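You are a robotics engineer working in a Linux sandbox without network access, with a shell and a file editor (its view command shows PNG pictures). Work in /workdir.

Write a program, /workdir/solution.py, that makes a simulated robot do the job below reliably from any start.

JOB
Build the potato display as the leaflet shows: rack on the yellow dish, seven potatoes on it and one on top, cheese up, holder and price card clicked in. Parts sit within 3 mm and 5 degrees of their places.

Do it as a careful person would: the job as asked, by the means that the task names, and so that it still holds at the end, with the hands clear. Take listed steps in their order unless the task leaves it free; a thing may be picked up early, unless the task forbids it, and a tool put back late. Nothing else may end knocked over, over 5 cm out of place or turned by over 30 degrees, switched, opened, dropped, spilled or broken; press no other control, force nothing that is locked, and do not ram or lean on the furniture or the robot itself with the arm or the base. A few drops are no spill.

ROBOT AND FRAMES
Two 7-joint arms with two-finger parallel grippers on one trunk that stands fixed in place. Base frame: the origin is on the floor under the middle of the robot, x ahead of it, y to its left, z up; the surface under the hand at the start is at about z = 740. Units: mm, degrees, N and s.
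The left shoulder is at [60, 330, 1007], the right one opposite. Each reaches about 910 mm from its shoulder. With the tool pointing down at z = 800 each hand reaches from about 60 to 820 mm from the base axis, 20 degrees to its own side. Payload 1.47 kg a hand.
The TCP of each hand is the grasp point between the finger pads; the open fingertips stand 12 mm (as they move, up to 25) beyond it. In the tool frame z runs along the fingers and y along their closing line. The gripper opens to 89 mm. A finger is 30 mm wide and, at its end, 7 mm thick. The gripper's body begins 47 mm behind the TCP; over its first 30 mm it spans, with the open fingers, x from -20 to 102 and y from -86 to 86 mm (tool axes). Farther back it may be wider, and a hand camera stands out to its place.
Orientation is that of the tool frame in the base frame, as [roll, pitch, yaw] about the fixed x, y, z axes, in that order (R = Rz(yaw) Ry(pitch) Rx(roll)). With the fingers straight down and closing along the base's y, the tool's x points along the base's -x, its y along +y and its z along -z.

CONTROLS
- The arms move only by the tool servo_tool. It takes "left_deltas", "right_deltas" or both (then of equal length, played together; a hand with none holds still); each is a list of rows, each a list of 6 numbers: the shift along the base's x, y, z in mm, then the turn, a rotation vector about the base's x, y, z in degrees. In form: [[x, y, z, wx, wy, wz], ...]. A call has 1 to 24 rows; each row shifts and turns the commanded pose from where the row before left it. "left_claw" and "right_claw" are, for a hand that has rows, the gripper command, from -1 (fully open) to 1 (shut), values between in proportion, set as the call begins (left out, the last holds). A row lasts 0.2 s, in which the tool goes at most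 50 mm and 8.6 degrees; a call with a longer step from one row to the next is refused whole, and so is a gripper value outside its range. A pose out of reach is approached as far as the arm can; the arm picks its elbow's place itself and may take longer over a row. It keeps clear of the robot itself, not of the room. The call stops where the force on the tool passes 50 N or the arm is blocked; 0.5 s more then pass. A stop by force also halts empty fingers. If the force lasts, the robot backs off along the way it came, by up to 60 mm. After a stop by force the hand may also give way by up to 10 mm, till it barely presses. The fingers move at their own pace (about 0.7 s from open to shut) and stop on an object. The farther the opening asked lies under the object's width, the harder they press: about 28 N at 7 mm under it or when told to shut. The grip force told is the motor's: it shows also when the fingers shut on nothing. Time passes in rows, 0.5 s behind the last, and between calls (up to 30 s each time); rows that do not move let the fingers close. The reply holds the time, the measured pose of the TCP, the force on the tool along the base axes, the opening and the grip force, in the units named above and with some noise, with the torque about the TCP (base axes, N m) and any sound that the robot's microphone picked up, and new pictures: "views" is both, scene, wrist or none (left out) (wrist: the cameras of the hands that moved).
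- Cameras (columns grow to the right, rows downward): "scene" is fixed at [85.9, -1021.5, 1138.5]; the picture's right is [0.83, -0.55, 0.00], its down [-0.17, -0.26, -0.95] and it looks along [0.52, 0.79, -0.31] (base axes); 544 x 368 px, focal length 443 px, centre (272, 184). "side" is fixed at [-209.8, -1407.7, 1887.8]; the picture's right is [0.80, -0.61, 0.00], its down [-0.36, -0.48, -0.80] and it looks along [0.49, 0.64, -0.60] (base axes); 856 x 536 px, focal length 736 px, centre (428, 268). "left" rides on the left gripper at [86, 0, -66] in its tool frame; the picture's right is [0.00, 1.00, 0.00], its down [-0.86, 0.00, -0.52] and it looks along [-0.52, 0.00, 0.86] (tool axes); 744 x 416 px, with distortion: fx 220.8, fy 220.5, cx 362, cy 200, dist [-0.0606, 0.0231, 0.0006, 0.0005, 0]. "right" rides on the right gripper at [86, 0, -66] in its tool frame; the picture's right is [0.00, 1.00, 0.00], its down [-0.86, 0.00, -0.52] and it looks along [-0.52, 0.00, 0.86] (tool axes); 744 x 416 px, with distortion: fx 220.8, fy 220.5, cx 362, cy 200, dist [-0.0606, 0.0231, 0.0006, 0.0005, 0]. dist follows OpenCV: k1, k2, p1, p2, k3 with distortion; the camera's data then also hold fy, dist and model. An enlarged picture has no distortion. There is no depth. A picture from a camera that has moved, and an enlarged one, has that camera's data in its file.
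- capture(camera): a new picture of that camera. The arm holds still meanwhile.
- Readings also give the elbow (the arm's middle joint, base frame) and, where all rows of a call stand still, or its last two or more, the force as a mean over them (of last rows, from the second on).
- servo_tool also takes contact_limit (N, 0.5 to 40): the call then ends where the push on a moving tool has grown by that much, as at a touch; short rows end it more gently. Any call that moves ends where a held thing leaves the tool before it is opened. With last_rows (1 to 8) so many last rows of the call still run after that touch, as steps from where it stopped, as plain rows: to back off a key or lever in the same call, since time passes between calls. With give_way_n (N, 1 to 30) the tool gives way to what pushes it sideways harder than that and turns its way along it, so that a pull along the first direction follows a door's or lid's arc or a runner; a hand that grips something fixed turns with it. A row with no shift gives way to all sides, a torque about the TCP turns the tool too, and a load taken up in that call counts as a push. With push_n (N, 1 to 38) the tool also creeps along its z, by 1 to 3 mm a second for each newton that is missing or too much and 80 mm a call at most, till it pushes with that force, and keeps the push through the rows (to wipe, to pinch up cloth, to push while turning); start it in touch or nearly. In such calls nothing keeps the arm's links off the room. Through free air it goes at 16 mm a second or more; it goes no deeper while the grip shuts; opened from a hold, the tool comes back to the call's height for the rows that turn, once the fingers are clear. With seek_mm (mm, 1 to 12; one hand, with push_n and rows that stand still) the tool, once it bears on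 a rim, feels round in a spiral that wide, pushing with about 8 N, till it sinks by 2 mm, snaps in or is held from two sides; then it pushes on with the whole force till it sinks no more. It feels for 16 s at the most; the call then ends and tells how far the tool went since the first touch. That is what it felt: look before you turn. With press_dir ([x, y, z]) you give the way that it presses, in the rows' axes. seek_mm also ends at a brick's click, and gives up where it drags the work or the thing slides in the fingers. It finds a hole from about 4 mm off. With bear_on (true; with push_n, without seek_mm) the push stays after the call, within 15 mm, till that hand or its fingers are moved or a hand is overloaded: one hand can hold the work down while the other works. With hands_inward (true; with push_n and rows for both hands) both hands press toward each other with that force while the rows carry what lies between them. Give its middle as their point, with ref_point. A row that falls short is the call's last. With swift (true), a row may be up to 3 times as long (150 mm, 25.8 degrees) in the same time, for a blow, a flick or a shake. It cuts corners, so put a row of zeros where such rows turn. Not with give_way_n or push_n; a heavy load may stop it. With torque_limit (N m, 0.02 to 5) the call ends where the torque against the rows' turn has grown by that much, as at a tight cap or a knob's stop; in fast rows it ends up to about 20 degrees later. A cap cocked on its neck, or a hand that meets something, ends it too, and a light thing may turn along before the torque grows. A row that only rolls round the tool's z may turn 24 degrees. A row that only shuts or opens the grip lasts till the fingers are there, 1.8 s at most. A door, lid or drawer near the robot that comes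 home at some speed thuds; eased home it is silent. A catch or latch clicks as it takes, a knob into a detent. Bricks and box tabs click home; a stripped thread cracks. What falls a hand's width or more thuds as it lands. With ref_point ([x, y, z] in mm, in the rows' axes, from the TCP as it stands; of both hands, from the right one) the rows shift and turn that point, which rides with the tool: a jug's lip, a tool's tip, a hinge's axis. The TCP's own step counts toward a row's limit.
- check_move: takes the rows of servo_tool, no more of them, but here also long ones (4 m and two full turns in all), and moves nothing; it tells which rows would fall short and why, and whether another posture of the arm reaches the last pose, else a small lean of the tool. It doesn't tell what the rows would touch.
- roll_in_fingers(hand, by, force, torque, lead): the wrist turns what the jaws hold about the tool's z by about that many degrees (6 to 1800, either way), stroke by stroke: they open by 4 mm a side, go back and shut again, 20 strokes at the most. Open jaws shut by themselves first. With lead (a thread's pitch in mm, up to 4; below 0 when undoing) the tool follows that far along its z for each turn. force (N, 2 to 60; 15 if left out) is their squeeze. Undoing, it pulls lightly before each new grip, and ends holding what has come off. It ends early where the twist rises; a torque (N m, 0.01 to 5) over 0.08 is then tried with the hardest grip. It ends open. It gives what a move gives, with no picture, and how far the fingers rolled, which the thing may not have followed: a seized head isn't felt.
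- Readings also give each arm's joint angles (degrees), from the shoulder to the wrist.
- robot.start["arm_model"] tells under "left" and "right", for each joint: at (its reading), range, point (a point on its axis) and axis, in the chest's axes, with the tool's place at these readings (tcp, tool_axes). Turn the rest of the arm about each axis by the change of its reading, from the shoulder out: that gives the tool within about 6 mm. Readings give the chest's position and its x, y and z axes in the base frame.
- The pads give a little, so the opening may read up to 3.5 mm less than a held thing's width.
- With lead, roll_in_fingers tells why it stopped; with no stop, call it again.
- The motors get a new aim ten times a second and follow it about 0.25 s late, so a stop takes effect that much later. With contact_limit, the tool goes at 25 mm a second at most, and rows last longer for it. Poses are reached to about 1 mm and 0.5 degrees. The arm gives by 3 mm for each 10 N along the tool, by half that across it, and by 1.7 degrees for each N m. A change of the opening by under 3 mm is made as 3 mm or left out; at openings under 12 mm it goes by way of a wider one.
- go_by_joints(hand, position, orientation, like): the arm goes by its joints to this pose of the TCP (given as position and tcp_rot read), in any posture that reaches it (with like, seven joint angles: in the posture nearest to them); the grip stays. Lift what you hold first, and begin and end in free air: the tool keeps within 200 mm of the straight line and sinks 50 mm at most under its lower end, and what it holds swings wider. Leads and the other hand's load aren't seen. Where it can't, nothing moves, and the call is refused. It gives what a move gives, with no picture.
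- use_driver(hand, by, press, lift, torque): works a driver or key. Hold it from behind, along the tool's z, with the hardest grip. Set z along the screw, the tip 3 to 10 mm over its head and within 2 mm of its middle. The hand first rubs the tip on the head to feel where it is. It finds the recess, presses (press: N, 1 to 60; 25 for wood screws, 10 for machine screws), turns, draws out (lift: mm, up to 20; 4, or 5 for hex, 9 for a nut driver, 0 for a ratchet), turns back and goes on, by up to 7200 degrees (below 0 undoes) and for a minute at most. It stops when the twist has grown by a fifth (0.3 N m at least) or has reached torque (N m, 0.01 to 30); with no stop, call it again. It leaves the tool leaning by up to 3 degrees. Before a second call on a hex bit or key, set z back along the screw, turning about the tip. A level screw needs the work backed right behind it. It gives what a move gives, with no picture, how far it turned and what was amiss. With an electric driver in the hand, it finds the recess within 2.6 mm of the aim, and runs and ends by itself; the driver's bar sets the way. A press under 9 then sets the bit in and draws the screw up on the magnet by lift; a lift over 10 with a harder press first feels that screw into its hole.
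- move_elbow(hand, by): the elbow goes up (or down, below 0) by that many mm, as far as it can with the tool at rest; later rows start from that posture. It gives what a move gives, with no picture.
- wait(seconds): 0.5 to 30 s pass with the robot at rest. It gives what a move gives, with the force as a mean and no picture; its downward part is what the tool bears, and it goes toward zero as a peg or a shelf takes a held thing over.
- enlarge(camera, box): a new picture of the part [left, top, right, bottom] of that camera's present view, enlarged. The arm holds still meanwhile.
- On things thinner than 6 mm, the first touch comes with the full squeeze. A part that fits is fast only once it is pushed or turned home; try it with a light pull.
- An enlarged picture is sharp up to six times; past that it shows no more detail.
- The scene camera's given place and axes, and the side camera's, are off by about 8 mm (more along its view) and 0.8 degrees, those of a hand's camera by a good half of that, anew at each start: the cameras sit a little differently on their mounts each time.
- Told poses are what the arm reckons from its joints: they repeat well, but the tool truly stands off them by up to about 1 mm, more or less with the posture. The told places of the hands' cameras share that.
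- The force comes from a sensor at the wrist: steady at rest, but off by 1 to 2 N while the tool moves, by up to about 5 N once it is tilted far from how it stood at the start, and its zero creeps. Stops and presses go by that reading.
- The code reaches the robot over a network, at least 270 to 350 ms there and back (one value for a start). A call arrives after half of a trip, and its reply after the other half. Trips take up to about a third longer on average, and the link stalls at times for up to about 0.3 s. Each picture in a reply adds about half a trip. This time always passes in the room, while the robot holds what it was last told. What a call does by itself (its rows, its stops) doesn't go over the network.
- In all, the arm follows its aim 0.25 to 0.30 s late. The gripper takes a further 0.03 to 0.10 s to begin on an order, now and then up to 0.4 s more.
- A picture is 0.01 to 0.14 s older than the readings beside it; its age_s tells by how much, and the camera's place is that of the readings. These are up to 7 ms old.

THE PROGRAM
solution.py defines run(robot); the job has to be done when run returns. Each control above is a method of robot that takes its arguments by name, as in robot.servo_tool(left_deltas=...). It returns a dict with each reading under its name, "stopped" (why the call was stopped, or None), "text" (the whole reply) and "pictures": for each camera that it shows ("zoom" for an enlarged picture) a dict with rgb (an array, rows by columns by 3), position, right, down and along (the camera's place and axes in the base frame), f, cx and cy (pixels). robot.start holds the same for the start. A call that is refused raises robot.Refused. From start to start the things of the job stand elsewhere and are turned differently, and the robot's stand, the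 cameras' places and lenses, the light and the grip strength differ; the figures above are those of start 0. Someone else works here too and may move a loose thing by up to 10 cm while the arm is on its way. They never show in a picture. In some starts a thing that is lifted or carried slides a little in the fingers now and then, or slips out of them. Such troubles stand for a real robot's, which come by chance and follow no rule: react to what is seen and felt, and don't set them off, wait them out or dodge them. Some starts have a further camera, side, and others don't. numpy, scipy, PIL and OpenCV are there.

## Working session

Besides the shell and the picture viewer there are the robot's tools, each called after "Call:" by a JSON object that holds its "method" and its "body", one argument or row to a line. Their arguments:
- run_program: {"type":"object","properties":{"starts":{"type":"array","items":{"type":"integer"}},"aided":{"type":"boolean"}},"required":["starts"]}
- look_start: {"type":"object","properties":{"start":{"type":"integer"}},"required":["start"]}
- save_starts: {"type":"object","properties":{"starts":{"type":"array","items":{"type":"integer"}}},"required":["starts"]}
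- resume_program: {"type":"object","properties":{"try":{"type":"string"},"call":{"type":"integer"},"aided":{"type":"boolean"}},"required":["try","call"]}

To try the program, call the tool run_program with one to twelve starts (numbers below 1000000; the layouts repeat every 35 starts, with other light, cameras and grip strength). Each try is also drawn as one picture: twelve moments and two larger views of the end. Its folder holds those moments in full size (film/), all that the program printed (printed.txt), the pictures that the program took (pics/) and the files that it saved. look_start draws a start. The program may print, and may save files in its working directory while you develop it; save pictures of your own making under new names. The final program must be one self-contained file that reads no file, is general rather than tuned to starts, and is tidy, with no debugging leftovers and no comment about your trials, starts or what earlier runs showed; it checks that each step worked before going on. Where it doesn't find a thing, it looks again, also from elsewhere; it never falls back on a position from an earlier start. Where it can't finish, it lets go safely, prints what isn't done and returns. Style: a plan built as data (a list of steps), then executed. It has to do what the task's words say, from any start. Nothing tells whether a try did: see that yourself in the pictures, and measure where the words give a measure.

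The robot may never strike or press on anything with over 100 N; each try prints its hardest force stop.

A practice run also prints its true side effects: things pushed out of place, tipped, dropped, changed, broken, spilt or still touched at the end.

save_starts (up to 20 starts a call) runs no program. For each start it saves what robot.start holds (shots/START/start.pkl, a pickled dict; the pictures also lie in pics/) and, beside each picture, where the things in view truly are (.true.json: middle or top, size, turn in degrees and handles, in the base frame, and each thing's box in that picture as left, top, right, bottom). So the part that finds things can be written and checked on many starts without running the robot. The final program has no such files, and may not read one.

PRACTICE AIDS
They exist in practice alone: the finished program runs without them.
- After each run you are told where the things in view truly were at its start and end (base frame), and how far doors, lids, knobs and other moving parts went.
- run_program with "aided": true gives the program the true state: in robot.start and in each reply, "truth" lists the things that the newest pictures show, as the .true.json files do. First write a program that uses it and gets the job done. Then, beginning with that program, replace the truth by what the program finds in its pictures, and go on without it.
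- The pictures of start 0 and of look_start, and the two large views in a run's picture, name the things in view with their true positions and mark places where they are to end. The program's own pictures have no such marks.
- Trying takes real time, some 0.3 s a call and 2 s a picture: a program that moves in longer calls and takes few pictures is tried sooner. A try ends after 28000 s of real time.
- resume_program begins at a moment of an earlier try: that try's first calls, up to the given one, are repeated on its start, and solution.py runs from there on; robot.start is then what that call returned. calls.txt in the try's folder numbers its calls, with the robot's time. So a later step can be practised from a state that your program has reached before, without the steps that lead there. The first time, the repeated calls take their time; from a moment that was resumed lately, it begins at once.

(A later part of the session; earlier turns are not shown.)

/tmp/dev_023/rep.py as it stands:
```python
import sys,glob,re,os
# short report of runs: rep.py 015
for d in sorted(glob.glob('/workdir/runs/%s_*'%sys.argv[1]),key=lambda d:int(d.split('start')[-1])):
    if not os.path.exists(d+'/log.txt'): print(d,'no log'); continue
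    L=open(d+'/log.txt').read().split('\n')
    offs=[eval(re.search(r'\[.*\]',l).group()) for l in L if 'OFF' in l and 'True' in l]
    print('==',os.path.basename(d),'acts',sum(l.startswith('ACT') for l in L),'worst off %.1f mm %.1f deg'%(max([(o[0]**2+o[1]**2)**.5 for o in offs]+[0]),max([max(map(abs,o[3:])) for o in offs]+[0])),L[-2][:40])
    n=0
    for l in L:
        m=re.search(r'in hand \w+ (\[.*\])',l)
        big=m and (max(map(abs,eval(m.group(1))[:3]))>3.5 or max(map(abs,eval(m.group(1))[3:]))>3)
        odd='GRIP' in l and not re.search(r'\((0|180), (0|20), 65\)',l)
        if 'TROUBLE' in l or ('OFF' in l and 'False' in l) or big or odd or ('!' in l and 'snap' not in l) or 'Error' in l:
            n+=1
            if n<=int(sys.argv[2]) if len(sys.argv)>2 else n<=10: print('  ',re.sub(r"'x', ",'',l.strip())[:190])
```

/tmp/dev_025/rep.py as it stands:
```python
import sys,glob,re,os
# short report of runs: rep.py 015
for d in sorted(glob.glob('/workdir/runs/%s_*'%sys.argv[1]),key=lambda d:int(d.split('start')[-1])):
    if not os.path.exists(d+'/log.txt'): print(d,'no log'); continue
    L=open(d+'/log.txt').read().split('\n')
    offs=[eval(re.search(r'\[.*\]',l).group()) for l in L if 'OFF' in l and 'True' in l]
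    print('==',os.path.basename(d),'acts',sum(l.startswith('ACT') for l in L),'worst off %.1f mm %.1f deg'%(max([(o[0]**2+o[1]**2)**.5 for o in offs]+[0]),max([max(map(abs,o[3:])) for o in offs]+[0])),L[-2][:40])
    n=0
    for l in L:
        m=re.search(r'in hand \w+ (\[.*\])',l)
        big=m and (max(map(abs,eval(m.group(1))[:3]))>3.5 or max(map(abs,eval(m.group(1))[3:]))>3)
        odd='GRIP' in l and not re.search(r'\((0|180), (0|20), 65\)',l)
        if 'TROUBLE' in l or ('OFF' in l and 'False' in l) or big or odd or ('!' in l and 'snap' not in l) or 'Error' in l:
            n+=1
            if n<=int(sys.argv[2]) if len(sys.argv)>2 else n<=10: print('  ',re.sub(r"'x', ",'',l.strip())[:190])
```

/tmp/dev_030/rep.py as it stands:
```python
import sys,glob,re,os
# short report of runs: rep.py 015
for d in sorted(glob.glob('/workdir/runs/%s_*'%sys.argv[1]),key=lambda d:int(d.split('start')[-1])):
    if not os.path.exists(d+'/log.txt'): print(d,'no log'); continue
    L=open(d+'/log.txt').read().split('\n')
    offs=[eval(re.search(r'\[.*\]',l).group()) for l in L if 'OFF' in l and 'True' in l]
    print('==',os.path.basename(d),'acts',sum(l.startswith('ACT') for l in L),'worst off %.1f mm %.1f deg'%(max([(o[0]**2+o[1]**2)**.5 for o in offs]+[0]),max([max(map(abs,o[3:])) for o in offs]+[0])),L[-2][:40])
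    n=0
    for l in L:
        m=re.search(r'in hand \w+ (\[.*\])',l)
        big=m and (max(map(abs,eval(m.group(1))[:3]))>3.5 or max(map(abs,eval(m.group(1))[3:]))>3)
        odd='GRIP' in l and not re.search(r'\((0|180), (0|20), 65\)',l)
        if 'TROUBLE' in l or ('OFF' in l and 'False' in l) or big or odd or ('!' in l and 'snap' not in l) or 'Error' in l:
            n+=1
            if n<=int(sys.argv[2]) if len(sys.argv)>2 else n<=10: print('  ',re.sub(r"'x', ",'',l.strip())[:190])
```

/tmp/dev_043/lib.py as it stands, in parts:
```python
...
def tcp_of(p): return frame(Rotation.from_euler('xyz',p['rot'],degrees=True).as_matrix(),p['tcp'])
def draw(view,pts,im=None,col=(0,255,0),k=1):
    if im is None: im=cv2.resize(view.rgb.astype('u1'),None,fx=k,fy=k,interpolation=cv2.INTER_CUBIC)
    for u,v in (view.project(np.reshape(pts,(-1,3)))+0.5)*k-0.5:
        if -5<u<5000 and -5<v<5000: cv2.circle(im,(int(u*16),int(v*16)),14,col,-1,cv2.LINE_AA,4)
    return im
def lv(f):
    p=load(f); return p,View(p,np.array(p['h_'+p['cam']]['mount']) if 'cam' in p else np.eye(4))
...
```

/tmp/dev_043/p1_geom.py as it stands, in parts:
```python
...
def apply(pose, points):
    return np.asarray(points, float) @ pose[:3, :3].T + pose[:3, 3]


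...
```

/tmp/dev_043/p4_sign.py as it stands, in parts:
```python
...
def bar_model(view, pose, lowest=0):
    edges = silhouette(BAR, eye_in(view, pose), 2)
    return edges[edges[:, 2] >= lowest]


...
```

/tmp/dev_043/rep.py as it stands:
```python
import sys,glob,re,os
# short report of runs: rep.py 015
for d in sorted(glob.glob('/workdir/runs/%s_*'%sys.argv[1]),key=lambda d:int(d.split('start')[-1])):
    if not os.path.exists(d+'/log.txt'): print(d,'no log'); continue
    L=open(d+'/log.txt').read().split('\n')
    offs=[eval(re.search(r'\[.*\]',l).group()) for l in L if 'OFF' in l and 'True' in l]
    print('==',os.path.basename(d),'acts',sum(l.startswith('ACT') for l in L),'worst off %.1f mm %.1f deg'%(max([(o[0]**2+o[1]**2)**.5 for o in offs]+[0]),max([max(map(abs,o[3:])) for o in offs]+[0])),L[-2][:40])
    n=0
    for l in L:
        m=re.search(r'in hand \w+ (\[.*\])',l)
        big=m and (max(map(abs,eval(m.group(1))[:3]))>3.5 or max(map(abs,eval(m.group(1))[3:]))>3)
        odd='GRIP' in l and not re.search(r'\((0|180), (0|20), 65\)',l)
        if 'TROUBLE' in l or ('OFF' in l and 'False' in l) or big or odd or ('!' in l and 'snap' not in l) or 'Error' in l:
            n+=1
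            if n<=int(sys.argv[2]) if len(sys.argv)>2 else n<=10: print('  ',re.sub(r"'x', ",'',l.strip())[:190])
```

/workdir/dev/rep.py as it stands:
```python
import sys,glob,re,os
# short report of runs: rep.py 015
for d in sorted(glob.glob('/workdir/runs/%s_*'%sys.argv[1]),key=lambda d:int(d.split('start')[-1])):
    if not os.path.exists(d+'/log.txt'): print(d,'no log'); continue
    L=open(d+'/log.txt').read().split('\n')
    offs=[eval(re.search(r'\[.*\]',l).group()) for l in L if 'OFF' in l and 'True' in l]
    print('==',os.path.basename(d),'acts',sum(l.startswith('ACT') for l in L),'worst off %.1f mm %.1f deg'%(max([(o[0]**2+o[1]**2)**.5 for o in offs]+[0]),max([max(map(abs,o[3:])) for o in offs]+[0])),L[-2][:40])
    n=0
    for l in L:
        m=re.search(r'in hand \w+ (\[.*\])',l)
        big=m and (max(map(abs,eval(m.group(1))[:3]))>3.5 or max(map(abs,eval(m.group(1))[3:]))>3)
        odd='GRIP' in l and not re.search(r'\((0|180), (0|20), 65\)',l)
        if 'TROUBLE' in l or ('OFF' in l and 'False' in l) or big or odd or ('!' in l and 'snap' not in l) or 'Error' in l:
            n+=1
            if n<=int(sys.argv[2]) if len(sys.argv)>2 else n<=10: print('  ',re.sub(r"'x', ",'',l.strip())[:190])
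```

Call:
{"method": "run_program", "body": {
  "starts": [175,176,177,178,179,180,181,182,183,184],
  "aided": true
}}

```text
start 175: the program ran to its end; ended at 1100 s after 727 calls; force stops 0; side effects: none; picture: runs/043_start175/film.png
truly, at the start (base frame, mm): square yellow dish middle [575.0, -186.0, 776.0], turned -93.0 degrees; potato rack middle [471.0, -529.0, 765.0], turned -11.0 degrees; cheese potato middle [476.0, 61.0, 764.0], turned -179.0 degrees; cheese potato middle [479.0, 146.0, 764.0], turned 174.0 degrees; cheese potato middle [480.0, 229.0, 764.0], turned -1.0 degrees; cheese potato middle [574.0, 57.0, 764.0], turned 178.0 degrees; cheese potato middle [575.0, 140.0, 764.0], turned -6.0 degrees; cheese potato middle [580.0, 229.0, 764.0], turned -177.0 degrees; cheese potato middle [670.0, 50.0, 764.0], turned 2.0 degrees; cheese potato middle [675.0, 139.0, 764.0], turned 176.0 degrees; card holder middle [769.0, -467.0, 811.0], turned -55.0 degrees; cheese potato price card middle [836.0, -561.0, 781.0], turned -55.0 degrees; dark baking tray middle [576.0, 141.0, 746.0], turned -92.0 degrees; uncapped kale pouch middle [557.0, 400.0, 806.0], turned -87.0 degrees
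truly, at the end (base frame, mm): square yellow dish middle [575.0, -186.0, 776.0], turned -93.0 degrees; potato rack middle [576.0, -185.0, 820.0], turned -93.0 degrees; cheese potato middle [641.0, -236.0, 835.0], turned -93.0 degrees; cheese potato middle [646.0, -139.0, 835.0], turned -93.0 degrees; cheese potato middle [578.0, -108.0, 835.0], turned -93.0 degrees; cheese potato middle [570.0, -261.0, 835.0], turned -93.0 degrees; cheese potato middle [575.0, -185.0, 835.0], turned -93.0 degrees; cheese potato middle [507.0, -132.0, 835.0], turned -93.0 degrees; cheese potato middle [502.0, -229.0, 835.0], turned -93.0 degrees; cheese potato middle [574.0, -184.0, 874.0], turned -93.0 degrees; card holder middle [684.0, -190.0, 881.0], turned -93.0 degrees; cheese potato price card middle [684.0, -190.0, 969.0], turned -93.0 degrees; uncapped kale pouch middle [557.0, 400.0, 806.0], turned -87.0 degrees; uncapped carrot pouch middle [557.0, 520.0, 806.0], turned -93.0 degrees; uncapped kale pouch middle [627.0, 400.0, 806.0], turned -92.0 degrees; uncapped carrot pouch middle [627.0, 520.0, 806.0], turned -88.0 degrees
truly, parts that move: pizza box inner wall turns from 90 (shut) to 0 (open) degrees: 0 at the start, 0 to 0 on the way, 0 at the end; pizza box wall top turns from 90 (shut) to 0 (open) degrees: -0 at the start, -0 to -0 on the way, -0 at the end; pizza box right front ear turns from 90 (shut) to 0 (open) degrees: -0 at the start, -0 to -0 on the way, -0 at the end; pizza box left front ear turns from 90 (shut) to 0 (open) degrees: -0 at the start, -0 to -0 on the way, -0 at the end
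The potato display is built.

start 176: the program ran to its end; ended at 1305 s after 823 calls; force stops 0; side effects: none; picture: runs/043_start176/film.png
truly, at the start (base frame, mm): square yellow dish middle [597.0, -164.0, 776.0], turned -87.0 degrees; potato rack middle [484.0, -495.0, 765.0], turned 53.0 degrees; cheese potato middle [528.0, 66.0, 764.0], turned -176.0 degrees; cheese potato middle [528.0, 152.0, 764.0], turned 177.0 degrees; cheese potato middle [525.0, 235.0, 764.0], turned 2.0 degrees; cheese potato middle [626.0, 67.0, 764.0], turned -179.0 degrees; cheese potato middle [623.0, 150.0, 764.0], turned -3.0 degrees; cheese potato middle [625.0, 239.0, 764.0], turned -174.0 degrees; cheese potato middle [723.0, 65.0, 764.0], turned 5.0 degrees; cheese potato middle [724.0, 154.0, 764.0], turned 179.0 degrees; card holder middle [818.0, -361.0, 811.0], turned -66.0 degrees; cheese potato price card middle [866.0, -465.0, 781.0], turned -66.0 degrees; uncapped kale pouch middle [557.0, 400.0, 806.0], turned -87.0 degrees; uncapped kale pouch middle [627.0, 400.0, 806.0], turned -92.0 degrees; dark baking tray middle [625.0, 152.0, 746.0], turned -89.0 degrees; uncapped kale pouch middle [697.0, 400.0, 806.0], turned -89.0 degrees
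truly, at the end (base frame, mm): square yellow dish middle [597.0, -164.0, 776.0], turned -87.0 degrees; potato rack middle [596.0, -163.0, 820.0], turned -87.0 degrees; cheese potato middle [667.0, -207.0, 835.0], turned -87.0 degrees; cheese potato middle [662.0, -110.0, 835.0], turned -87.0 degrees; cheese potato middle [599.0, -240.0, 835.0], turned -87.0 degrees; cheese potato middle [595.0, -163.0, 874.0], turned -87.0 degrees; cheese potato middle [522.0, -119.0, 835.0], turned -87.0 degrees; cheese potato middle [591.0, -86.0, 835.0], turned -87.0 degrees; cheese potato middle [594.0, -163.0, 835.0], turned -88.0 degrees; cheese potato middle [528.0, -214.0, 835.0], turned -87.0 degrees; card holder middle [705.0, -158.0, 881.0], turned -87.0 degrees; cheese potato price card middle [705.0, -157.0, 969.0], turned -87.0 degrees; uncapped kale pouch middle [557.0, 400.0, 806.0], turned -87.0 degrees; uncapped carrot pouch middle [557.0, 520.0, 806.0], turned -93.0 degrees; uncapped kale pouch middle [627.0, 400.0, 806.0], turned -92.0 degrees; uncapped carrot pouch middle [627.0, 520.0, 806.0], turned -88.0 degrees
right potato on the rack: the right hand was stopped
The potato display is built.

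start 177: the program ran to its end; ended at 1137 s after 761 calls; force stops 0; side effects: none; picture: runs/043_start177/film.png
truly, at the start (base frame, mm): square yellow dish middle [684.0, -232.0, 776.0], turned -93.0 degrees; potato rack middle [586.0, -554.0, 765.0], turned 159.0 degrees; cheese potato middle [521.0, -10.0, 764.0], turned -178.0 degrees; cheese potato middle [523.0, 76.0, 764.0], turned 175.0 degrees; cheese potato middle [522.0, 159.0, 764.0], turned 0.0 degrees; cheese potato middle [620.0, -11.0, 764.0], turned 179.0 degrees; cheese potato middle [619.0, 72.0, 764.0], turned -5.0 degrees; cheese potato middle [622.0, 161.0, 764.0], turned -176.0 degrees; cheese potato middle [716.0, -16.0, 764.0], turned 3.0 degrees; cheese potato middle [719.0, 73.0, 764.0], turned 177.0 degrees; card holder middle [857.0, -487.0, 811.0], turned -102.0 degrees; cheese potato price card middle [834.0, -599.0, 781.0], turned -102.0 degrees; dark baking tray middle [620.0, 73.0, 746.0], turned -91.0 degrees; uncapped kale pouch middle [607.0, 350.0, 806.0], turned -87.0 degrees; uncapped kale pouch middle [677.0, 350.0, 806.0], turned -92.0 degrees; uncapped kale pouch middle [747.0, 350.0, 806.0], turned -89.0 degrees
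truly, at the end (base frame, mm): square yellow dish middle [683.0, -230.0, 776.0], turned -93.0 degrees; potato rack middle [683.0, -230.0, 820.0], turned -93.0 degrees; cheese potato middle [749.0, -280.0, 835.0], turned -93.0 degrees; cheese potato middle [754.0, -183.0, 835.0], turned -93.0 degrees; cheese potato middle [682.0, -229.0, 835.0], turned -93.0 degrees; cheese potato middle [679.0, -305.0, 835.0], turned -93.0 degrees; cheese potato middle [686.0, -152.0, 835.0], turned -93.0 degrees; cheese potato middle [681.0, -228.0, 874.0], turned -93.0 degrees; cheese potato middle [610.0, -274.0, 835.0], turned -93.0 degrees; cheese potato middle [615.0, -177.0, 835.0], turned -92.0 degrees; card holder middle [791.0, -235.0, 881.0], turned -93.0 degrees; cheese potato price card middle [791.0, -234.0, 969.0], turned -92.0 degrees; uncapped kale pouch middle [607.0, 350.0, 806.0], turned -87.0 degrees; uncapped carrot pouch middle [607.0, 470.0, 806.0], turned -93.0 degrees; uncapped kale pouch middle [677.0, 350.0, 806.0], turned -92.0 degrees; uncapped carrot pouch middle [677.0, 470.0, 806.0], turned -88.0 degrees
truly, parts that move: pizza box inner wall turns from 90 (shut) to 0 (open) degrees: 0 at the start, 0 to 0 on the way, 0 at the end; pizza box wall top turns from 90 (shut) to 0 (open) degrees: -0 at the start, -0 to -0 on the way, -0 at the end; pizza box left front ear turns from 90 (shut) to 0 (open) degrees: -0 at the start, -0 to -0 on the way, -0 at the end
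front left potato on the rack: the potato is not where it was
The potato display is built.

start 178: the program ran to its end; ended at 1085 s after 739 calls; force stops 0; side effects: none; picture: runs/043_start178/film.png
truly, at the start (base frame, mm): square yellow dish middle [627.0, -176.0, 776.0], turned -91.0 degrees; potato rack middle [606.0, -517.0, 765.0], turned -112.0 degrees; cheese potato middle [484.0, 57.0, 764.0], turned -177.0 degrees; cheese potato middle [484.0, 143.0, 764.0], turned 176.0 degrees; cheese potato middle [481.0, 225.0, 764.0], turned 1.0 degrees; cheese potato middle [582.0, 57.0, 764.0], turned -180.0 degrees; cheese potato middle [579.0, 140.0, 764.0], turned -4.0 degrees; cheese potato middle [581.0, 229.0, 764.0], turned -175.0 degrees; cheese potato middle [678.0, 54.0, 764.0], turned 4.0 degrees; cheese potato middle [679.0, 143.0, 764.0], turned 178.0 degrees; card holder middle [873.0, -411.0, 811.0], turned -104.0 degrees; cheese potato price card middle [847.0, -523.0, 781.0], turned -104.0 degrees; dark baking tray middle [580.0, 141.0, 746.0], turned -90.0 degrees
truly, at the end (base frame, mm): square yellow dish middle [627.0, -176.0, 776.0], turned -91.0 degrees; potato rack middle [627.0, -177.0, 820.0], turned -91.0 degrees; cheese potato middle [695.0, -225.0, 835.0], turned -91.0 degrees; cheese potato middle [696.0, -128.0, 835.0], turned -91.0 degrees; cheese potato middle [626.0, -176.0, 835.0], turned -91.0 degrees; cheese potato middle [624.0, -253.0, 835.0], turned -91.0 degrees; cheese potato middle [627.0, -98.0, 835.0], turned -90.0 degrees; cheese potato middle [556.0, -127.0, 835.0], turned -90.0 degrees; cheese potato middle [555.0, -223.0, 835.0], turned -91.0 degrees; cheese potato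 middle [626.0, -175.0, 874.0], turned -91.0 degrees; card holder middle [735.0, -178.0, 881.0], turned -91.0 degrees; cheese potato price card middle [735.0, -178.0, 969.0], turned -91.0 degrees; uncapped kale pouch middle [607.0, 400.0, 806.0], turned -87.0 degrees; uncapped carrot pouch middle [607.0, 520.0, 806.0], turned -93.0 degrees; uncapped kale pouch middle [677.0, 400.0, 806.0], turned -92.0 degrees; uncapped carrot pouch middle [677.0, 520.0, 806.0], turned -88.0 degrees
truly, parts that move: pizza box inner wall turns from 90 (shut) to 0 (open) degrees: 0 at the start, 0 to 0 on the way, 0 at the end; pizza box wall top turns from 90 (shut) to 0 (open) degrees: -0 at the start, -0 to -0 on the way, -0 at the end; pizza box front wall turns from 90 (shut) to 0 (open) degrees: -0 at the start, -0 to -0 on the way, -0 at the end; pizza box left front ear turns from 90 (shut) to 0 (open) degrees: -0 at the start, -0 to -0 on the way, -0 at the end
The potato display is built.

start 179: the program ran to its end; ended at 1163 s after 753 calls; force stops 0; side effects: none; picture: runs/043_start179/film.png
truly, at the start (base frame, mm): square yellow dish middle [589.0, -199.0, 776.0], turned -87.0 degrees; potato rack middle [463.0, -528.0, 765.0], turned -51.0 degrees; cheese potato middle [509.0, 53.0, 764.0], turned -171.0 degrees; cheese potato middle [500.0, 139.0, 764.0], turned -178.0 degrees; cheese potato middle [488.0, 221.0, 764.0], turned 7.0 degrees; cheese potato middle [606.0, 64.0, 764.0], turned -174.0 degrees; cheese potato middle [595.0, 146.0, 764.0], turned 2.0 degrees; cheese potato middle [587.0, 235.0, 764.0], turned -169.0 degrees; cheese potato middle [702.0, 71.0, 764.0], turned 10.0 degrees; cheese potato middle [694.0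, 160.0, 764.0], turned -176.0 degrees; card holder middle [832.0, -350.0, 811.0], turned -89.0 degrees; cheese potato price card middle [836.0, -465.0, 781.0], turned -89.0 degrees; uncapped kale pouch middle [557.0, 400.0, 806.0], turned -87.0 degrees; dark baking tray middle [596.0, 148.0, 746.0], turned -84.0 degrees; uncapped kale pouch middle [627.0, 400.0, 806.0], turned -92.0 degrees; uncapped carrot pouch middle [557.0, 520.0, 806.0], turned -93.0 degrees
truly, at the end (base frame, mm): square yellow dish middle [589.0, -199.0, 776.0], turned -87.0 degrees; potato rack middle [589.0, -199.0, 820.0], turned -87.0 degrees; cheese potato middle [659.0, -243.0, 835.0], turned -87.0 degrees; cheese potato middle [654.0, -147.0, 835.0], turned -87.0 degrees; cheese potato middle [515.0, -154.0, 835.0], turned -87.0 degrees; cheese potato middle [592.0, -275.0, 835.0], turned -87.0 degrees; cheese potato middle [587.0, -198.0, 874.0], turned -87.0 degrees; cheese potato middle [583.0, -121.0, 835.0], turned -87.0 degrees; cheese potato middle [587.0, -198.0, 835.0], turned -87.0 degrees; cheese potato middle [520.0, -249.0, 835.0], turned -86.0 degrees; card holder middle [697.0, -193.0, 881.0], turned -87.0 degrees; cheese potato price card middle [697.0, -193.0, 969.0], turned -87.0 degrees; uncapped kale pouch middle [557.0, 400.0, 806.0], turned -87.0 degrees; uncapped carrot pouch middle [557.0, 520.0, 806.0], turned -93.0 degrees; uncapped kale pouch middle [627.0, 400.0, 806.0], turned -92.0 degrees; uncapped carrot pouch middle [627.0, 520.0, 806.0], turned -88.0 degrees
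truly, parts that move: pizza box inner wall turns from 90 (shut) to 0 (open) degrees: 0 at the start, 0 to 0 on the way, 0 at the end
rack on the dish: the dish is not where it was
middle potato on the rack: the potato is not where it was
The potato display is built.

start 180: the program ran to its end; ended at 1087 s after 751 calls; force stops 0; side effects: none; picture: runs/043_start180/film.png
truly, at the start (base frame, mm): square yellow dish middle [607.0, -158.0, 776.0], turned -85.0 degrees; potato rack middle [537.0, -483.0, 765.0], turned 26.0 degrees; cheese potato middle [449.0, 87.0, 764.0], turned 177.0 degrees; cheese potato middle [457.0, 173.0, 764.0], turned 170.0 degrees; cheese potato middle [463.0, 255.0, 764.0], turned -5.0 degrees; cheese potato middle [546.0, 77.0, 764.0], turned 174.0 degrees; cheese potato middle [552.0, 160.0, 764.0], turned -10.0 degrees; cheese potato middle [563.0, 249.0, 764.0], turned 179.0 degrees; cheese potato middle [641.0, 65.0, 764.0], turned -2.0 degrees; cheese potato middle [652.0, 153.0, 764.0], turned 172.0 degrees; card holder middle [802.0, -420.0, 811.0], turned -65.0 degrees; cheese potato price card middle [850.0, -524.0, 781.0], turned -65.0 degrees; dark baking tray middle [553.0, 162.0, 746.0], turned -96.0 degrees; uncapped kale pouch middle [557.0, 400.0, 806.0], turned -87.0 degrees; uncapped kale pouch middle [627.0, 400.0, 806.0], turned -92.0 degrees; uncapped kale pouch middle [697.0, 400.0, 806.0], turned -89.0 degrees
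truly, at the end (base frame, mm): square yellow dish middle [607.0, -158.0, 776.0], turned -85.0 degrees; potato rack middle [607.0, -157.0, 820.0], turned -85.0 degrees; cheese potato middle [680.0, -198.0, 835.0], turned -86.0 degrees; cheese potato middle [613.0, -233.0, 835.0], turned -85.0 degrees; cheese potato middle [541.0, -211.0, 835.0], turned -85.0 degrees; cheese potato middle [671.0, -101.0, 835.0], turned -85.0 degrees; cheese potato middle [606.0, -156.0, 835.0], turned -85.0 degrees; cheese potato middle [532.0, -114.0, 835.0], turned -85.0 degrees; cheese potato middle [599.0, -79.0, 835.0], turned -85.0 degrees; cheese potato middle [605.0, -155.0, 874.0], turned -85.0 degrees; card holder middle [715.0, -147.0, 881.0], turned -85.0 degrees; cheese potato price card middle [716.0, -146.0, 969.0], turned -85.0 degrees; uncapped kale pouch middle [557.0, 400.0, 806.0], turned -87.0 degrees; uncapped carrot pouch middle [557.0, 520.0, 806.0], turned -93.0 degrees; uncapped kale pouch middle [627.0, 400.0, 806.0], turned -92.0 degrees; uncapped carrot pouch middle [627.0, 520.0, 806.0], turned -88.0 degrees
truly, parts that move: pizza box left front ear turns from 90 (shut) to 0 (open) degrees: -0 at the start, -0 to -0 on the way, -0 at the end; pizza box inner wall turns from 90 (shut) to 0 (open) degrees: 0 at the start, 0 to 0 on the way, 0 at the end
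The potato display is built.

start 181: the program ran to its end; ended at 1204 s after 811 calls; force stops 0; side effects: none; picture: runs/043_start181/film.png
truly, at the start (base frame, mm): square yellow dish middle [555.0, -167.0, 776.0], turned 70.0 degrees; potato rack middle [568.0, -480.0, 765.0], turned -91.0 degrees; cheese potato middle [526.0, 79.0, 764.0], turned -175.0 degrees; cheese potato middle [523.0, 165.0, 764.0], turned 178.0 degrees; cheese potato middle [517.0, 248.0, 764.0], turned 3.0 degrees; cheese potato middle [624.0, 83.0, 764.0], turned -178.0 degrees; cheese potato middle [619.0, 166.0, 764.0], turned -2.0 degrees; cheese potato middle [617.0, 255.0, 764.0], turned -173.0 degrees; cheese potato middle [720.0, 84.0, 764.0], turned 6.0 degrees; cheese potato middle [719.0, 173.0, 764.0], turned -180.0 degrees; card holder middle [861.0, -382.0, 811.0], turned -85.0 degrees; cheese potato price card middle [872.0, -496.0, 781.0], turned -85.0 degrees; uncapped kale pouch middle [607.0, 400.0, 806.0], turned -87.0 degrees; dark baking tray middle [620.0, 168.0, 746.0], turned -88.0 degrees; uncapped kale pouch middle [677.0, 400.0, 806.0], turned -92.0 degrees; uncapped carrot pouch middle [607.0, 520.0, 806.0], turned -93.0 degrees
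truly, at the end (base frame, mm): square yellow dish middle [555.0, -167.0, 776.0], turned 70.0 degrees; potato rack middle [555.0, -167.0, 820.0], turned -110.0 degrees; cheese potato middle [603.0, -235.0, 835.0], turned -110.0 degrees; cheese potato middle [636.0, -146.0, 835.0], turned -111.0 degrees; cheese potato middle [554.0, -167.0, 835.0], turned -110.0 degrees; cheese potato middle [527.0, -237.0, 835.0], turned -111.0 degrees; cheese potato middle [581.0, -93.0, 835.0], turned -111.0 degrees; cheese potato middle [505.0, -96.0, 835.0], turned -110.0 degrees; cheese potato middle [472.0, -186.0, 835.0], turned -110.0 degrees; cheese potato middle [555.0, -165.0, 874.0], turned -110.0 degrees; card holder middle [656.0, -205.0, 881.0], turned -110.0 degrees; cheese potato price card middle [657.0, -205.0, 969.0], turned -110.0 degrees; uncapped kale pouch middle [607.0, 400.0, 806.0], turned -87.0 degrees; uncapped carrot pouch middle [607.0, 520.0, 806.0], turned -93.0 degrees; uncapped kale pouch middle [677.0, 400.0, 806.0], turned -92.0 degrees; uncapped carrot pouch middle [677.0, 520.0, 806.0], turned -88.0 degrees
truly, parts that move: pizza box inner wall turns from 90 (shut) to 0 (open) degrees: 0 at the start, 0 to 0 on the way, 0 at the end; pizza box wall top turns from 90 (shut) to 0 (open) degrees: -0 at the start, -0 to -0 on the way, -0 at the end; pizza box front wall turns from 90 (shut) to 0 (open) degrees: -0 at the start, -0 to -0 on the way, -0 at the end; pizza box left front ear turns from 90 (shut) to 0 (open) degrees: -0 at the start, -0 to -0 on the way, -0 at the end
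The potato display is built.

start 182: the program ran to its end; ended at 1133 s after 737 calls; force stops 0; side effects: none; picture: runs/043_start182/film.png
truly, at the start (base frame, mm): square yellow dish middle [626.0, -149.0, 776.0], turned -88.0 degrees; potato rack middle [486.0, -444.0, 765.0], turned -175.0 degrees; cheese potato middle [518.0, 94.0, 764.0], turned -176.0 degrees; cheese potato middle [517.0, 180.0, 764.0], turned 177.0 degrees; cheese potato middle [513.0, 263.0, 764.0], turned 2.0 degrees; cheese potato middle [616.0, 97.0, 764.0], turned -179.0 degrees; cheese potato middle [612.0, 179.0, 764.0], turned -3.0 degrees; cheese potato middle [612.0, 269.0, 764.0], turned -174.0 degrees; cheese potato middle [712.0, 95.0, 764.0], turned 5.0 degrees; cheese potato middle [712.0, 185.0, 764.0], turned 179.0 degrees; card holder middle [901.0, -319.0, 811.0], turned -123.0 degrees; cheese potato price card middle [840.0, -416.0, 781.0], turned -123.0 degrees; dark baking tray middle [613.0, 181.0, 746.0], turned -89.0 degrees; uncapped kale pouch middle [557.0, 450.0, 806.0], turned -87.0 degrees; uncapped kale pouch middle [627.0, 450.0, 806.0], turned -92.0 degrees
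truly, at the end (base frame, mm): square yellow dish middle [626.0, -149.0, 776.0], turned -88.0 degrees; potato rack middle [627.0, -149.0, 820.0], turned -88.0 degrees; cheese potato middle [696.0, -194.0, 835.0], turned -88.0 degrees; cheese potato middle [693.0, -98.0, 835.0], turned -88.0 degrees; cheese potato middle [625.0, -148.0, 835.0], turned -88.0 degrees; cheese potato middle [627.0, -225.0, 835.0], turned -88.0 degrees; cheese potato middle [622.0, -71.0, 835.0], turned -88.0 degrees; cheese potato middle [554.0, -102.0, 835.0], turned -88.0 degrees; cheese potato middle [556.0, -199.0, 835.0], turned -89.0 degrees; cheese potato middle [626.0, -148.0, 874.0], turned -88.0 degrees; card holder middle [735.0, -146.0, 881.0], turned -88.0 degrees; cheese potato price card middle [735.0, -146.0, 969.0], turned -88.0 degrees; uncapped kale pouch middle [557.0, 450.0, 806.0], turned -87.0 degrees; uncapped carrot pouch middle [557.0, 570.0, 806.0], turned -93.0 degrees; uncapped kale pouch middle [627.0, 450.0, 806.0], turned -92.0 degrees; uncapped carrot pouch middle [627.0, 570.0, 806.0], turned -88.0 degrees
truly, parts that move: pizza box inner wall turns from 90 (shut) to 0 (open) degrees: 0 at the start, 0 to 0 on the way, 0 at the end; pizza box wall top turns from 90 (shut) to 0 (open) degrees: -0 at the start, -0 to -0 on the way, -0 at the end; pizza box right front ear turns from 90 (shut) to 0 (open) degrees: -0 at the start, -0 to -0 on the way, -0 at the end
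The potato display is built.

start 183: the program ran to its end; ended at 1140 s after 805 calls; force stops 0; side effects: none; picture: runs/043_start183/film.png
truly, at the start (base frame, mm): square yellow dish middle [598.0, -212.0, 776.0], turned -90.0 degrees; potato rack middle [537.0, -542.0, 765.0], turned -104.0 degrees; cheese potato middle [443.0, 9.0, 764.0], turned -171.0 degrees; cheese potato middle [434.0, 94.0, 764.0], turned -178.0 degrees; cheese potato middle [422.0, 176.0, 764.0], turned 7.0 degrees; cheese potato middle [541.0, 20.0, 764.0], turned -174.0 degrees; cheese potato middle [529.0, 102.0, 764.0], turned 2.0 degrees; cheese potato middle [521.0, 191.0, 764.0], turned -169.0 degrees; cheese potato middle [636.0, 27.0, 764.0], turned 10.0 degrees; cheese potato middle [628.0, 116.0, 764.0], turned -176.0 degrees; card holder middle [792.0, -497.0, 811.0], turned -98.0 degrees; cheese potato price card middle [776.0, -611.0, 781.0], turned -98.0 degrees; dark baking tray middle [530.0, 103.0, 746.0], turned -84.0 degrees; uncapped kale pouch middle [557.0, 350.0, 806.0], turned -87.0 degrees; uncapped kale pouch middle [627.0, 350.0, 806.0], turned -92.0 degrees; uncapped kale pouch middle [697.0, 350.0, 806.0], turned -89.0 degrees
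truly, at the end (base frame, mm): square yellow dish middle [598.0, -212.0, 776.0], turned -90.0 degrees; potato rack middle [598.0, -211.0, 820.0], turned -90.0 degrees; cheese potato middle [667.0, -258.0, 835.0], turned -90.0 degrees; cheese potato middle [666.0, -161.0, 835.0], turned -90.0 degrees; cheese potato middle [596.0, -210.0, 835.0], turned -90.0 degrees; cheese potato middle [596.0, -287.0, 835.0], turned -90.0 degrees; cheese potato middle [596.0, -133.0, 835.0], turned -90.0 degrees; cheese potato middle [526.0, -162.0, 835.0], turned -90.0 degrees; cheese potato middle [526.0, -258.0, 835.0], turned -90.0 degrees; cheese potato middle [596.0, -209.0, 874.0], turned -90.0 degrees; card holder middle [706.0, -210.0, 881.0], turned -89.0 degrees; cheese potato price card middle [707.0, -210.0, 969.0], turned -90.0 degrees; uncapped kale pouch middle [557.0, 350.0, 806.0], turned -87.0 degrees; uncapped carrot pouch middle [557.0, 470.0, 806.0], turned -93.0 degrees; uncapped kale pouch middle [627.0, 350.0, 806.0], turned -92.0 degrees; uncapped carrot pouch middle [627.0, 470.0, 806.0], turned -88.0 degrees
truly, parts that move: pizza box inner wall turns from 90 (shut) to 0 (open) degrees: 0 at the start, 0 to 0 on the way, 0 at the end; pizza box wall top turns from 90 (shut) to 0 (open) degrees: -0 at the start, -0 to -0 on the way, -0 at the end; pizza box front wall turns from 90 (shut) to 0 (open) degrees: -0 at the start, -0 to -0 on the way, -0 at the end; pizza box left front ear turns from 90 (shut) to 0 (open) degrees: -0 at the start, -0 to -0 on the way, -0 at the end
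middle potato on the rack: the potato is not where it was
holder clicked in: the holder keeps sliding in the fingers
holder clicked in: the holder keeps sliding in the fingers
The potato display is built.

start 184: the program ran to its end; ended at 1183 s after 789 calls; force stops 0; side effects: none; picture: runs/043_start184/film.png
truly, at the start (base frame, mm): square yellow dish middle [635.0, -116.0, 776.0], turned -91.0 degrees; potato rack middle [498.0, -452.0, 765.0], turned -87.0 degrees; cheese potato middle [522.0, 113.0, 764.0], turned -173.0 degrees; cheese potato middle [516.0, 198.0, 764.0], turned -180.0 degrees; cheese potato middle [508.0, 281.0, 764.0], turned 5.0 degrees; cheese potato middle [620.0, 119.0, 764.0], turned -176.0 degrees; cheese potato middle [612.0, 202.0, 764.0], turned 0.0 degrees; cheese potato middle [608.0, 291.0, 764.0], turned -171.0 degrees; cheese potato middle [716.0, 123.0, 764.0], turned 8.0 degrees; cheese potato middle [712.0, 212.0, 764.0], turned -178.0 degrees; card holder middle [745.0, -421.0, 811.0], turned -69.0 degrees; cheese potato price card middle [788.0, -528.0, 781.0], turned -69.0 degrees; dark baking tray middle [613.0, 204.0, 746.0], turned -86.0 degrees
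truly, at the end (base frame, mm): square yellow dish middle [635.0, -116.0, 776.0], turned -91.0 degrees; potato rack middle [635.0, -116.0, 820.0], turned -91.0 degrees; cheese potato middle [703.0, -164.0, 835.0], turned -91.0 degrees; cheese potato middle [704.0, -67.0, 835.0], turned -90.0 degrees; cheese potato middle [634.0, -115.0, 835.0], turned -91.0 degrees; cheese potato middle [633.0, -192.0, 835.0], turned -90.0 degrees; cheese potato middle [635.0, -39.0, 835.0], turned -91.0 degrees; cheese potato middle [565.0, -66.0, 835.0], turned -90.0 degrees; cheese potato middle [564.0, -162.0, 835.0], turned -90.0 degrees; cheese potato middle [633.0, -115.0, 874.0], turned -90.0 degrees; card holder middle [743.0, -117.0, 881.0], turned -91.0 degrees; cheese potato price card middle [743.0, -117.0, 969.0], turned -91.0 degrees; uncapped kale pouch middle [557.0, 450.0, 806.0], turned -87.0 degrees; uncapped carrot pouch middle [557.0, 570.0, 806.0], turned -93.0 degrees; uncapped kale pouch middle [627.0, 450.0, 806.0], turned -92.0 degrees; uncapped carrot pouch middle [627.0, 570.0, 806.0], turned -88.0 degrees
truly, parts that move: pizza box inner wall turns from 90 (shut) to 0 (open) degrees: 0 at the start, 0 to 0 on the way, 0 at the end; pizza box wall top turns from 90 (shut) to 0 (open) degrees: -0 at the start, -0 to -0 on the way, -0 at the end; pizza box front wall turns from 90 (shut) to 0 (open) degrees: -0 at the start, -0 to -0 on the way, -0 at the end; pizza box left front ear turns from 90 (shut) to 0 (open) degrees: -0 at the start, -0 to -0 on the way, -0 at the end
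The potato display is built.
```

```bash
cd /workdir/dev; python3 rep.py 043 14
```

```text
== 043_start175 acts 17 worst off 1.4 mm 0.6 deg real 479 s
== 043_start176 acts 18 worst off 1.4 mm 1.0 deg real 559 s
   ! #248 setpotato 406s r [539.2, 77.3, 898.8] [-0.3, -0.2, -0.3] 38.9 [6, 46, 52, 79, -36, 72, 60] stopped in row 6 (right hand): the held thing left the tool; the commanded pose is now the m
   TROUBLE #248 ['setpotato'] the right hand was stopped
   GRIP (571.5 134.6 773.1 yaw 145.6 tilt 73.5) left (0, -10, 86)
   in hand holder [0.1, 2.6, -4.0, 1.9, 0.5, -0.3]
== 043_start177 acts 21 worst off 1.3 mm 0.6 deg real 494 s
   OFF racksits [-1.5, -0.2, 0.3, -0.1, -0.2, 0.1] False
   TROUBLE #466 ['setpotato', 'fetchpotato', 'takepotato'] the potato is not where it was
== 043_start178 acts 17 worst off 1.1 mm 1.2 deg real 484 s
== 043_start179 acts 19 worst off 1.2 mm 0.6 deg real 512 s
   TROUBLE #96 ['setrack'] the dish is not where it was
   TROUBLE #306 ['setpotato', 'fetchpotato', 'takepotato'] the potato is not where it was
   in hand potato [1.7, 0.4, -0.5, -2.6, 1.6, -4.0]
   in hand holder [-0.2, 1.3, -5.1, 0.8, 0.2, -0.1]
== 043_start180 acts 17 worst off 1.3 mm 1.0 deg real 494 s
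== 043_start181 acts 19 worst off 1.5 mm 1.1 deg real 527 s
   OFF potatosits [0.3, -1.9, -0.3, 0.1, -0.1, -3.3] False
   OFF potatosits [-1.0, -1.2, -0.5, -0.0, -0.3, 0.3] False
== 043_start182 acts 17 worst off 0.9 mm 1.0 deg real 489 s
== 043_start183 acts 20 worst off 1.4 mm 0.5 deg real 538 s
   TROUBLE #262 ['setpotato', 'fetchpotato', 'takepotato'] the potato is not where it was
   ! #629 recover 888s r [735.1, -478.0, 854.9] [-0.9, -0.2, 1.2] 11.9 [-18, 35, 7, 98, -27, 21, 34] stopped in row 9 (right hand): the force on the tool changed by as much as was asked; the co
   ! #687 recover 960s r [736.9, -478.5, 832.7] [-0.4, -0.2, 1.4] 11.9 [-17, 37, 5, 98, -30, 19, 37] stopped in row 14 (right hand): the force on the tool changed by as much as was asked; the c
== 043_start184 acts 17 worst off 0.9 mm 0.5 deg real 522 s
```

```bash
cd /workdir/runs/043_start183; awk '/ACT holder/{p=1} p' log.txt | cut -c1-170 | head -90
```

```text
ACT holder clicked in #562 806s R [-28, -8, 9, 126, 19, 34, -32] [75, -329, 1304]
    107_finddish_rz see_dish (597.7 -212.3 811.5 yaw -90.3 tilt 0.0) 0.86 T(598 -212 776 yaw -90 tilt 0)
    107_finddish_rz see_rack (598.0 -211.7 815.5 yaw -90.0 tilt 0.5) 0.71 T(598 -211 820 yaw -90 tilt 0)
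    108_findblock_rz see_block (722.3 -535.1 768.0 yaw -115.9 tilt 0.0) 0.83 T(721 -535 754 yaw -116 tilt 0)
    108_findblock_rz see_outline (744.1 -482.9 746.0 yaw -115.3 tilt 0.0) 0.90 
    109_takeholder_rw see_outline (742.7 -483.3 746.0 yaw -115.6 tilt 0.0) 0.90 
    111_lineupholder_rz see_outline (674.5 -259.8 875.0 yaw -90.8 tilt 2.0) 0.79 
    in hand holder [0.0, 2.5, 0.6, 1.9, 0.3, -0.6]
    112_lineupholder_rw see_rack (597.8 -212.1 815.5 yaw -90.0 tilt 0.5) 0.84 T(598 -211 820 yaw -90 tilt 0)
    112_lineupholder_rw see_outline (704.2 -213.5 843.0 yaw -90.0 tilt 0.2) 0.68 
    114_lineupholder_rz see_outline (673.9 -259.8 873.9 yaw -89.9 tilt 0.2) 0.79 
    in hand holder [0.1, 0.0, -0.1, -0.1, -0.0, 0.1]
    115_lineupholder_rw see_rack (597.9 -212.4 815.6 yaw -90.0 tilt 0.5) 0.86 T(598 -211 820 yaw -90 tilt 0)
    115_lineupholder_rw see_outline (704.3 -214.4 842.7 yaw -90.4 tilt 0.3) 0.72 
    117_lineupholder_rz see_outline (673.4 -260.5 873.9 yaw -90.0 tilt 0.3) 0.77 
    in hand holder [-0.2, 0.1, 0.1, -0.0, 0.1, -0.1]
    118_lineupholder_rw see_rack (598.1 -212.1 815.5 yaw -90.0 tilt 0.5) 0.81 T(598 -211 820 yaw -90 tilt 0)
    118_lineupholder_rw see_outline (704.8 -213.4 845.3 yaw -90.1 tilt 0.1) 0.65 
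    ! #629 recover 888s r [735.1, -478.0, 854.9] [-0.9, -0.2, 1.2] 11.9 [-18, 35, 7, 98, -27, 21, 34] stopped in row 9 (right hand): the force on the tool changed by as m
ACT holder clicked in #631 891s R [-20, 25, 10, 99, -22, 29, 29] [225, -380, 1250]
    120_lineupholder_rz see_outline (674.0 -260.9 873.4 yaw -90.1 tilt 0.3) 0.80 
    in hand holder [-0.1, -0.3, -0.1, -0.1, -0.0, -0.0]
    121_lineupholder_rw see_rack (598.0 -212.2 815.5 yaw -90.0 tilt 0.5) 0.83 T(598 -211 820 yaw -90 tilt 0)
    121_lineupholder_rw see_outline (704.5 -213.6 842.9 yaw -90.2 tilt 0.2) 0.78 
    123_lineupholder_rz see_outline (674.2 -260.9 873.1 yaw -89.7 tilt 0.1) 0.80 
    in hand holder [0.4, -0.4, -0.1, -0.0, 0.0, 0.0]
    124_lineupholder_rw see_rack (598.0 -212.2 815.5 yaw -90.0 tilt 0.5) 0.82 T(598 -211 820 yaw -90 tilt 0)
    124_lineupholder_rw see_outline (705.1 -214.3 842.7 yaw -89.7 tilt 0.2) 0.68 
    126_lineupholder_rz see_outline (673.8 -259.9 874.2 yaw -90.2 tilt 0.2) 0.79 
    in hand holder [0.1, 0.1, -0.0, 0.0, -0.0, -0.0]
    127_lineupholder_rw see_rack (597.6 -212.5 815.6 yaw -90.0 tilt 0.5) 0.78 T(598 -211 820 yaw -90 tilt 0)
    127_lineupholder_rw see_outline (703.6 -212.9 843.5 yaw -89.8 tilt 0.5) 0.73 
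    ! #687 recover 960s r [736.9, -478.5, 832.7] [-0.4, -0.2, 1.4] 11.9 [-17, 37, 5, 98, -30, 19, 37] stopped in row 14 (right hand): the force on the tool changed by as 
ACT holder clicked in #691 966s R [-20, 26, 10, 99, -23, 30, 30] [226, -380, 1249]
    128_finddish_rz see_dish (597.7 -212.4 812.0 yaw -90.3 tilt 0.0) 0.89 T(598 -212 776 yaw -90 tilt 0)
    128_finddish_rz see_rack (598.0 -211.8 815.8 yaw -90.0 tilt 0.6) 0.69 T(598 -211 820 yaw -90 tilt 0)
    129_findblock_rz see_block (722.1 -534.6 768.0 yaw -115.7 tilt 0.0) 0.80 T(721 -534 754 yaw -116 tilt 0)
    129_findblock_rz see_outline (743.1 -482.5 746.0 yaw -115.4 tilt 0.0) 0.85 
    130_takeholder_rw see_outline (741.7 -482.8 746.0 yaw -115.5 tilt 0.0) 0.70 
    132_lineupholder_rz see_outline (676.1 -259.5 873.9 yaw -90.3 tilt 2.2) 0.79 
    in hand holder [-0.1, 2.8, 0.5, 2.1, 0.6, -0.5]
    133_lineupholder_rw see_rack (598.0 -212.3 815.8 yaw -89.9 tilt 0.6) 0.81 T(598 -211 820 yaw -90 tilt 0)
    133_lineupholder_rw see_outline (705.4 -211.8 845.2 yaw -89.9 tilt 0.3) 0.68 
    ! #722 clickin 1010s r [698.1, -211.8, 900.7] [-3.4, -1.3, 8.0] 11.9 [0, 24, 12, 108, -23, 23, 28] heard: snap
    134_finddish_rz see_dish (597.6 -212.3 811.8 yaw -90.3 tilt 0.0) 0.90 T(598 -212 776 yaw -90 tilt 0)
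    134_finddish_rz see_rack (598.0 -211.5 815.8 yaw -89.9 tilt 0.4) 0.70 T(598 -211 820 yaw -90 tilt 0)
    135_holdersits_rz see_outline (706.9 -211.5 816.1 yaw -89.5 tilt 0.0) 1.00 
    OFF holdersits [0.0, 1.4, 0.3, 0.0, 0.0, 0.4] True
DONE holder clicked in #732 1023s
ACT price card clicked in #732 1023s R [-2, 18, 17, 87, -8, 66, 16] [198, -319, 1271]
    136_findblock_rz see_block (721.8 -534.8 768.0 yaw -115.7 tilt 0.0) 0.90 T(721 -534 754 yaw -115 tilt 0)
    136_findblock_rz see_outline (696.2 -587.5 746.0 yaw -115.8 tilt 0.0) 1.00 
    137_takecard_rw see_outline (722.6 -534.8 768.0 yaw -115.0 tilt 0.0) 0.60 
    138_lineupcard_lz see_outline (706.9 -209.3 815.1 yaw -89.5 tilt 0.0) 0.92 
    138_lineupcard_lz see_outline (706.3 -209.5 966.0 yaw -89.2 tilt 0.4) 0.87 
    in hand card [0.1, -0.0, 1.1, 0.0, 0.0, 0.0]
    139_lineupcard_lz see_outline (706.9 -209.3 815.1 yaw -89.5 tilt 0.0) 0.90 
    139_lineupcard_lz see_outline (706.7 -208.8 961.2 yaw -89.7 tilt 0.1) 0.78 
    in hand card [-0.1, 0.0, -0.2, 0.0, -0.1, 0.0]
    ! #772 clickin 1084s r [707.9, -210.6, 1007.3] [-0.9, -1.1, 6.0] 2.0 [-5, 39, 12, 59, 17, 81, -88] heard: snap
    140_cardsits_lz see_outline (706.9 -208.9 815.4 yaw -89.5 tilt 0.2) 0.56 
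    140_cardsits_lz see_outline (706.9 -208.8 934.2 yaw -89.5 tilt 0.3) 0.87 
    OFF cardsits [0.4, 0.0, -0.1, -0.0, -0.1, -0.0] True
DONE price card clicked in #777 1091s
    141_findblock_rz see_block (722.0 -534.7 768.0 yaw -115.8 tilt 0.0) 0.69 T(721 -534 754 yaw -116 tilt 0)
ACT block back in its place #784 1105s R [-20, -8, 1, 126, 18, 34, -31] [73, -333, 1304]
    142_findblock_rz see_block (785.3 -554.4 768.0 yaw -98.6 tilt 0.0) 0.69 T(784 -554 754 yaw -98 tilt 0)
DONE block back in its place #796 1128s
DONE dish back in its place #796 1128s
ACT hands clear #796 1128s R [-34, 6, 12, 111, 17, 36, -34] [132, -366, 1294]
DONE hands clear #805 1140s
real 538 s
```

```bash
cd /workdir/dev; cat > /tmp/t.py <<'EOF'
from lib import *
ims=[]
for n in ('113_lineupholder_rw','115_lineupholder_rw'):
    p,view=lv(f'../runs/043_start183/{n}.json'); h=p['h_right']
    E=tcp_of(h)@np.array(h['load'])
    im=draw(view,apply(E,bar_model(view,E)[::2,:3]),k=2)
    ims.append(im[100:700,200:1300])
Image.fromarray(np.vstack(ims)).save('/tmp/m.png')
EOF
./py /tmp/t.py
```

```text
(no output)
```

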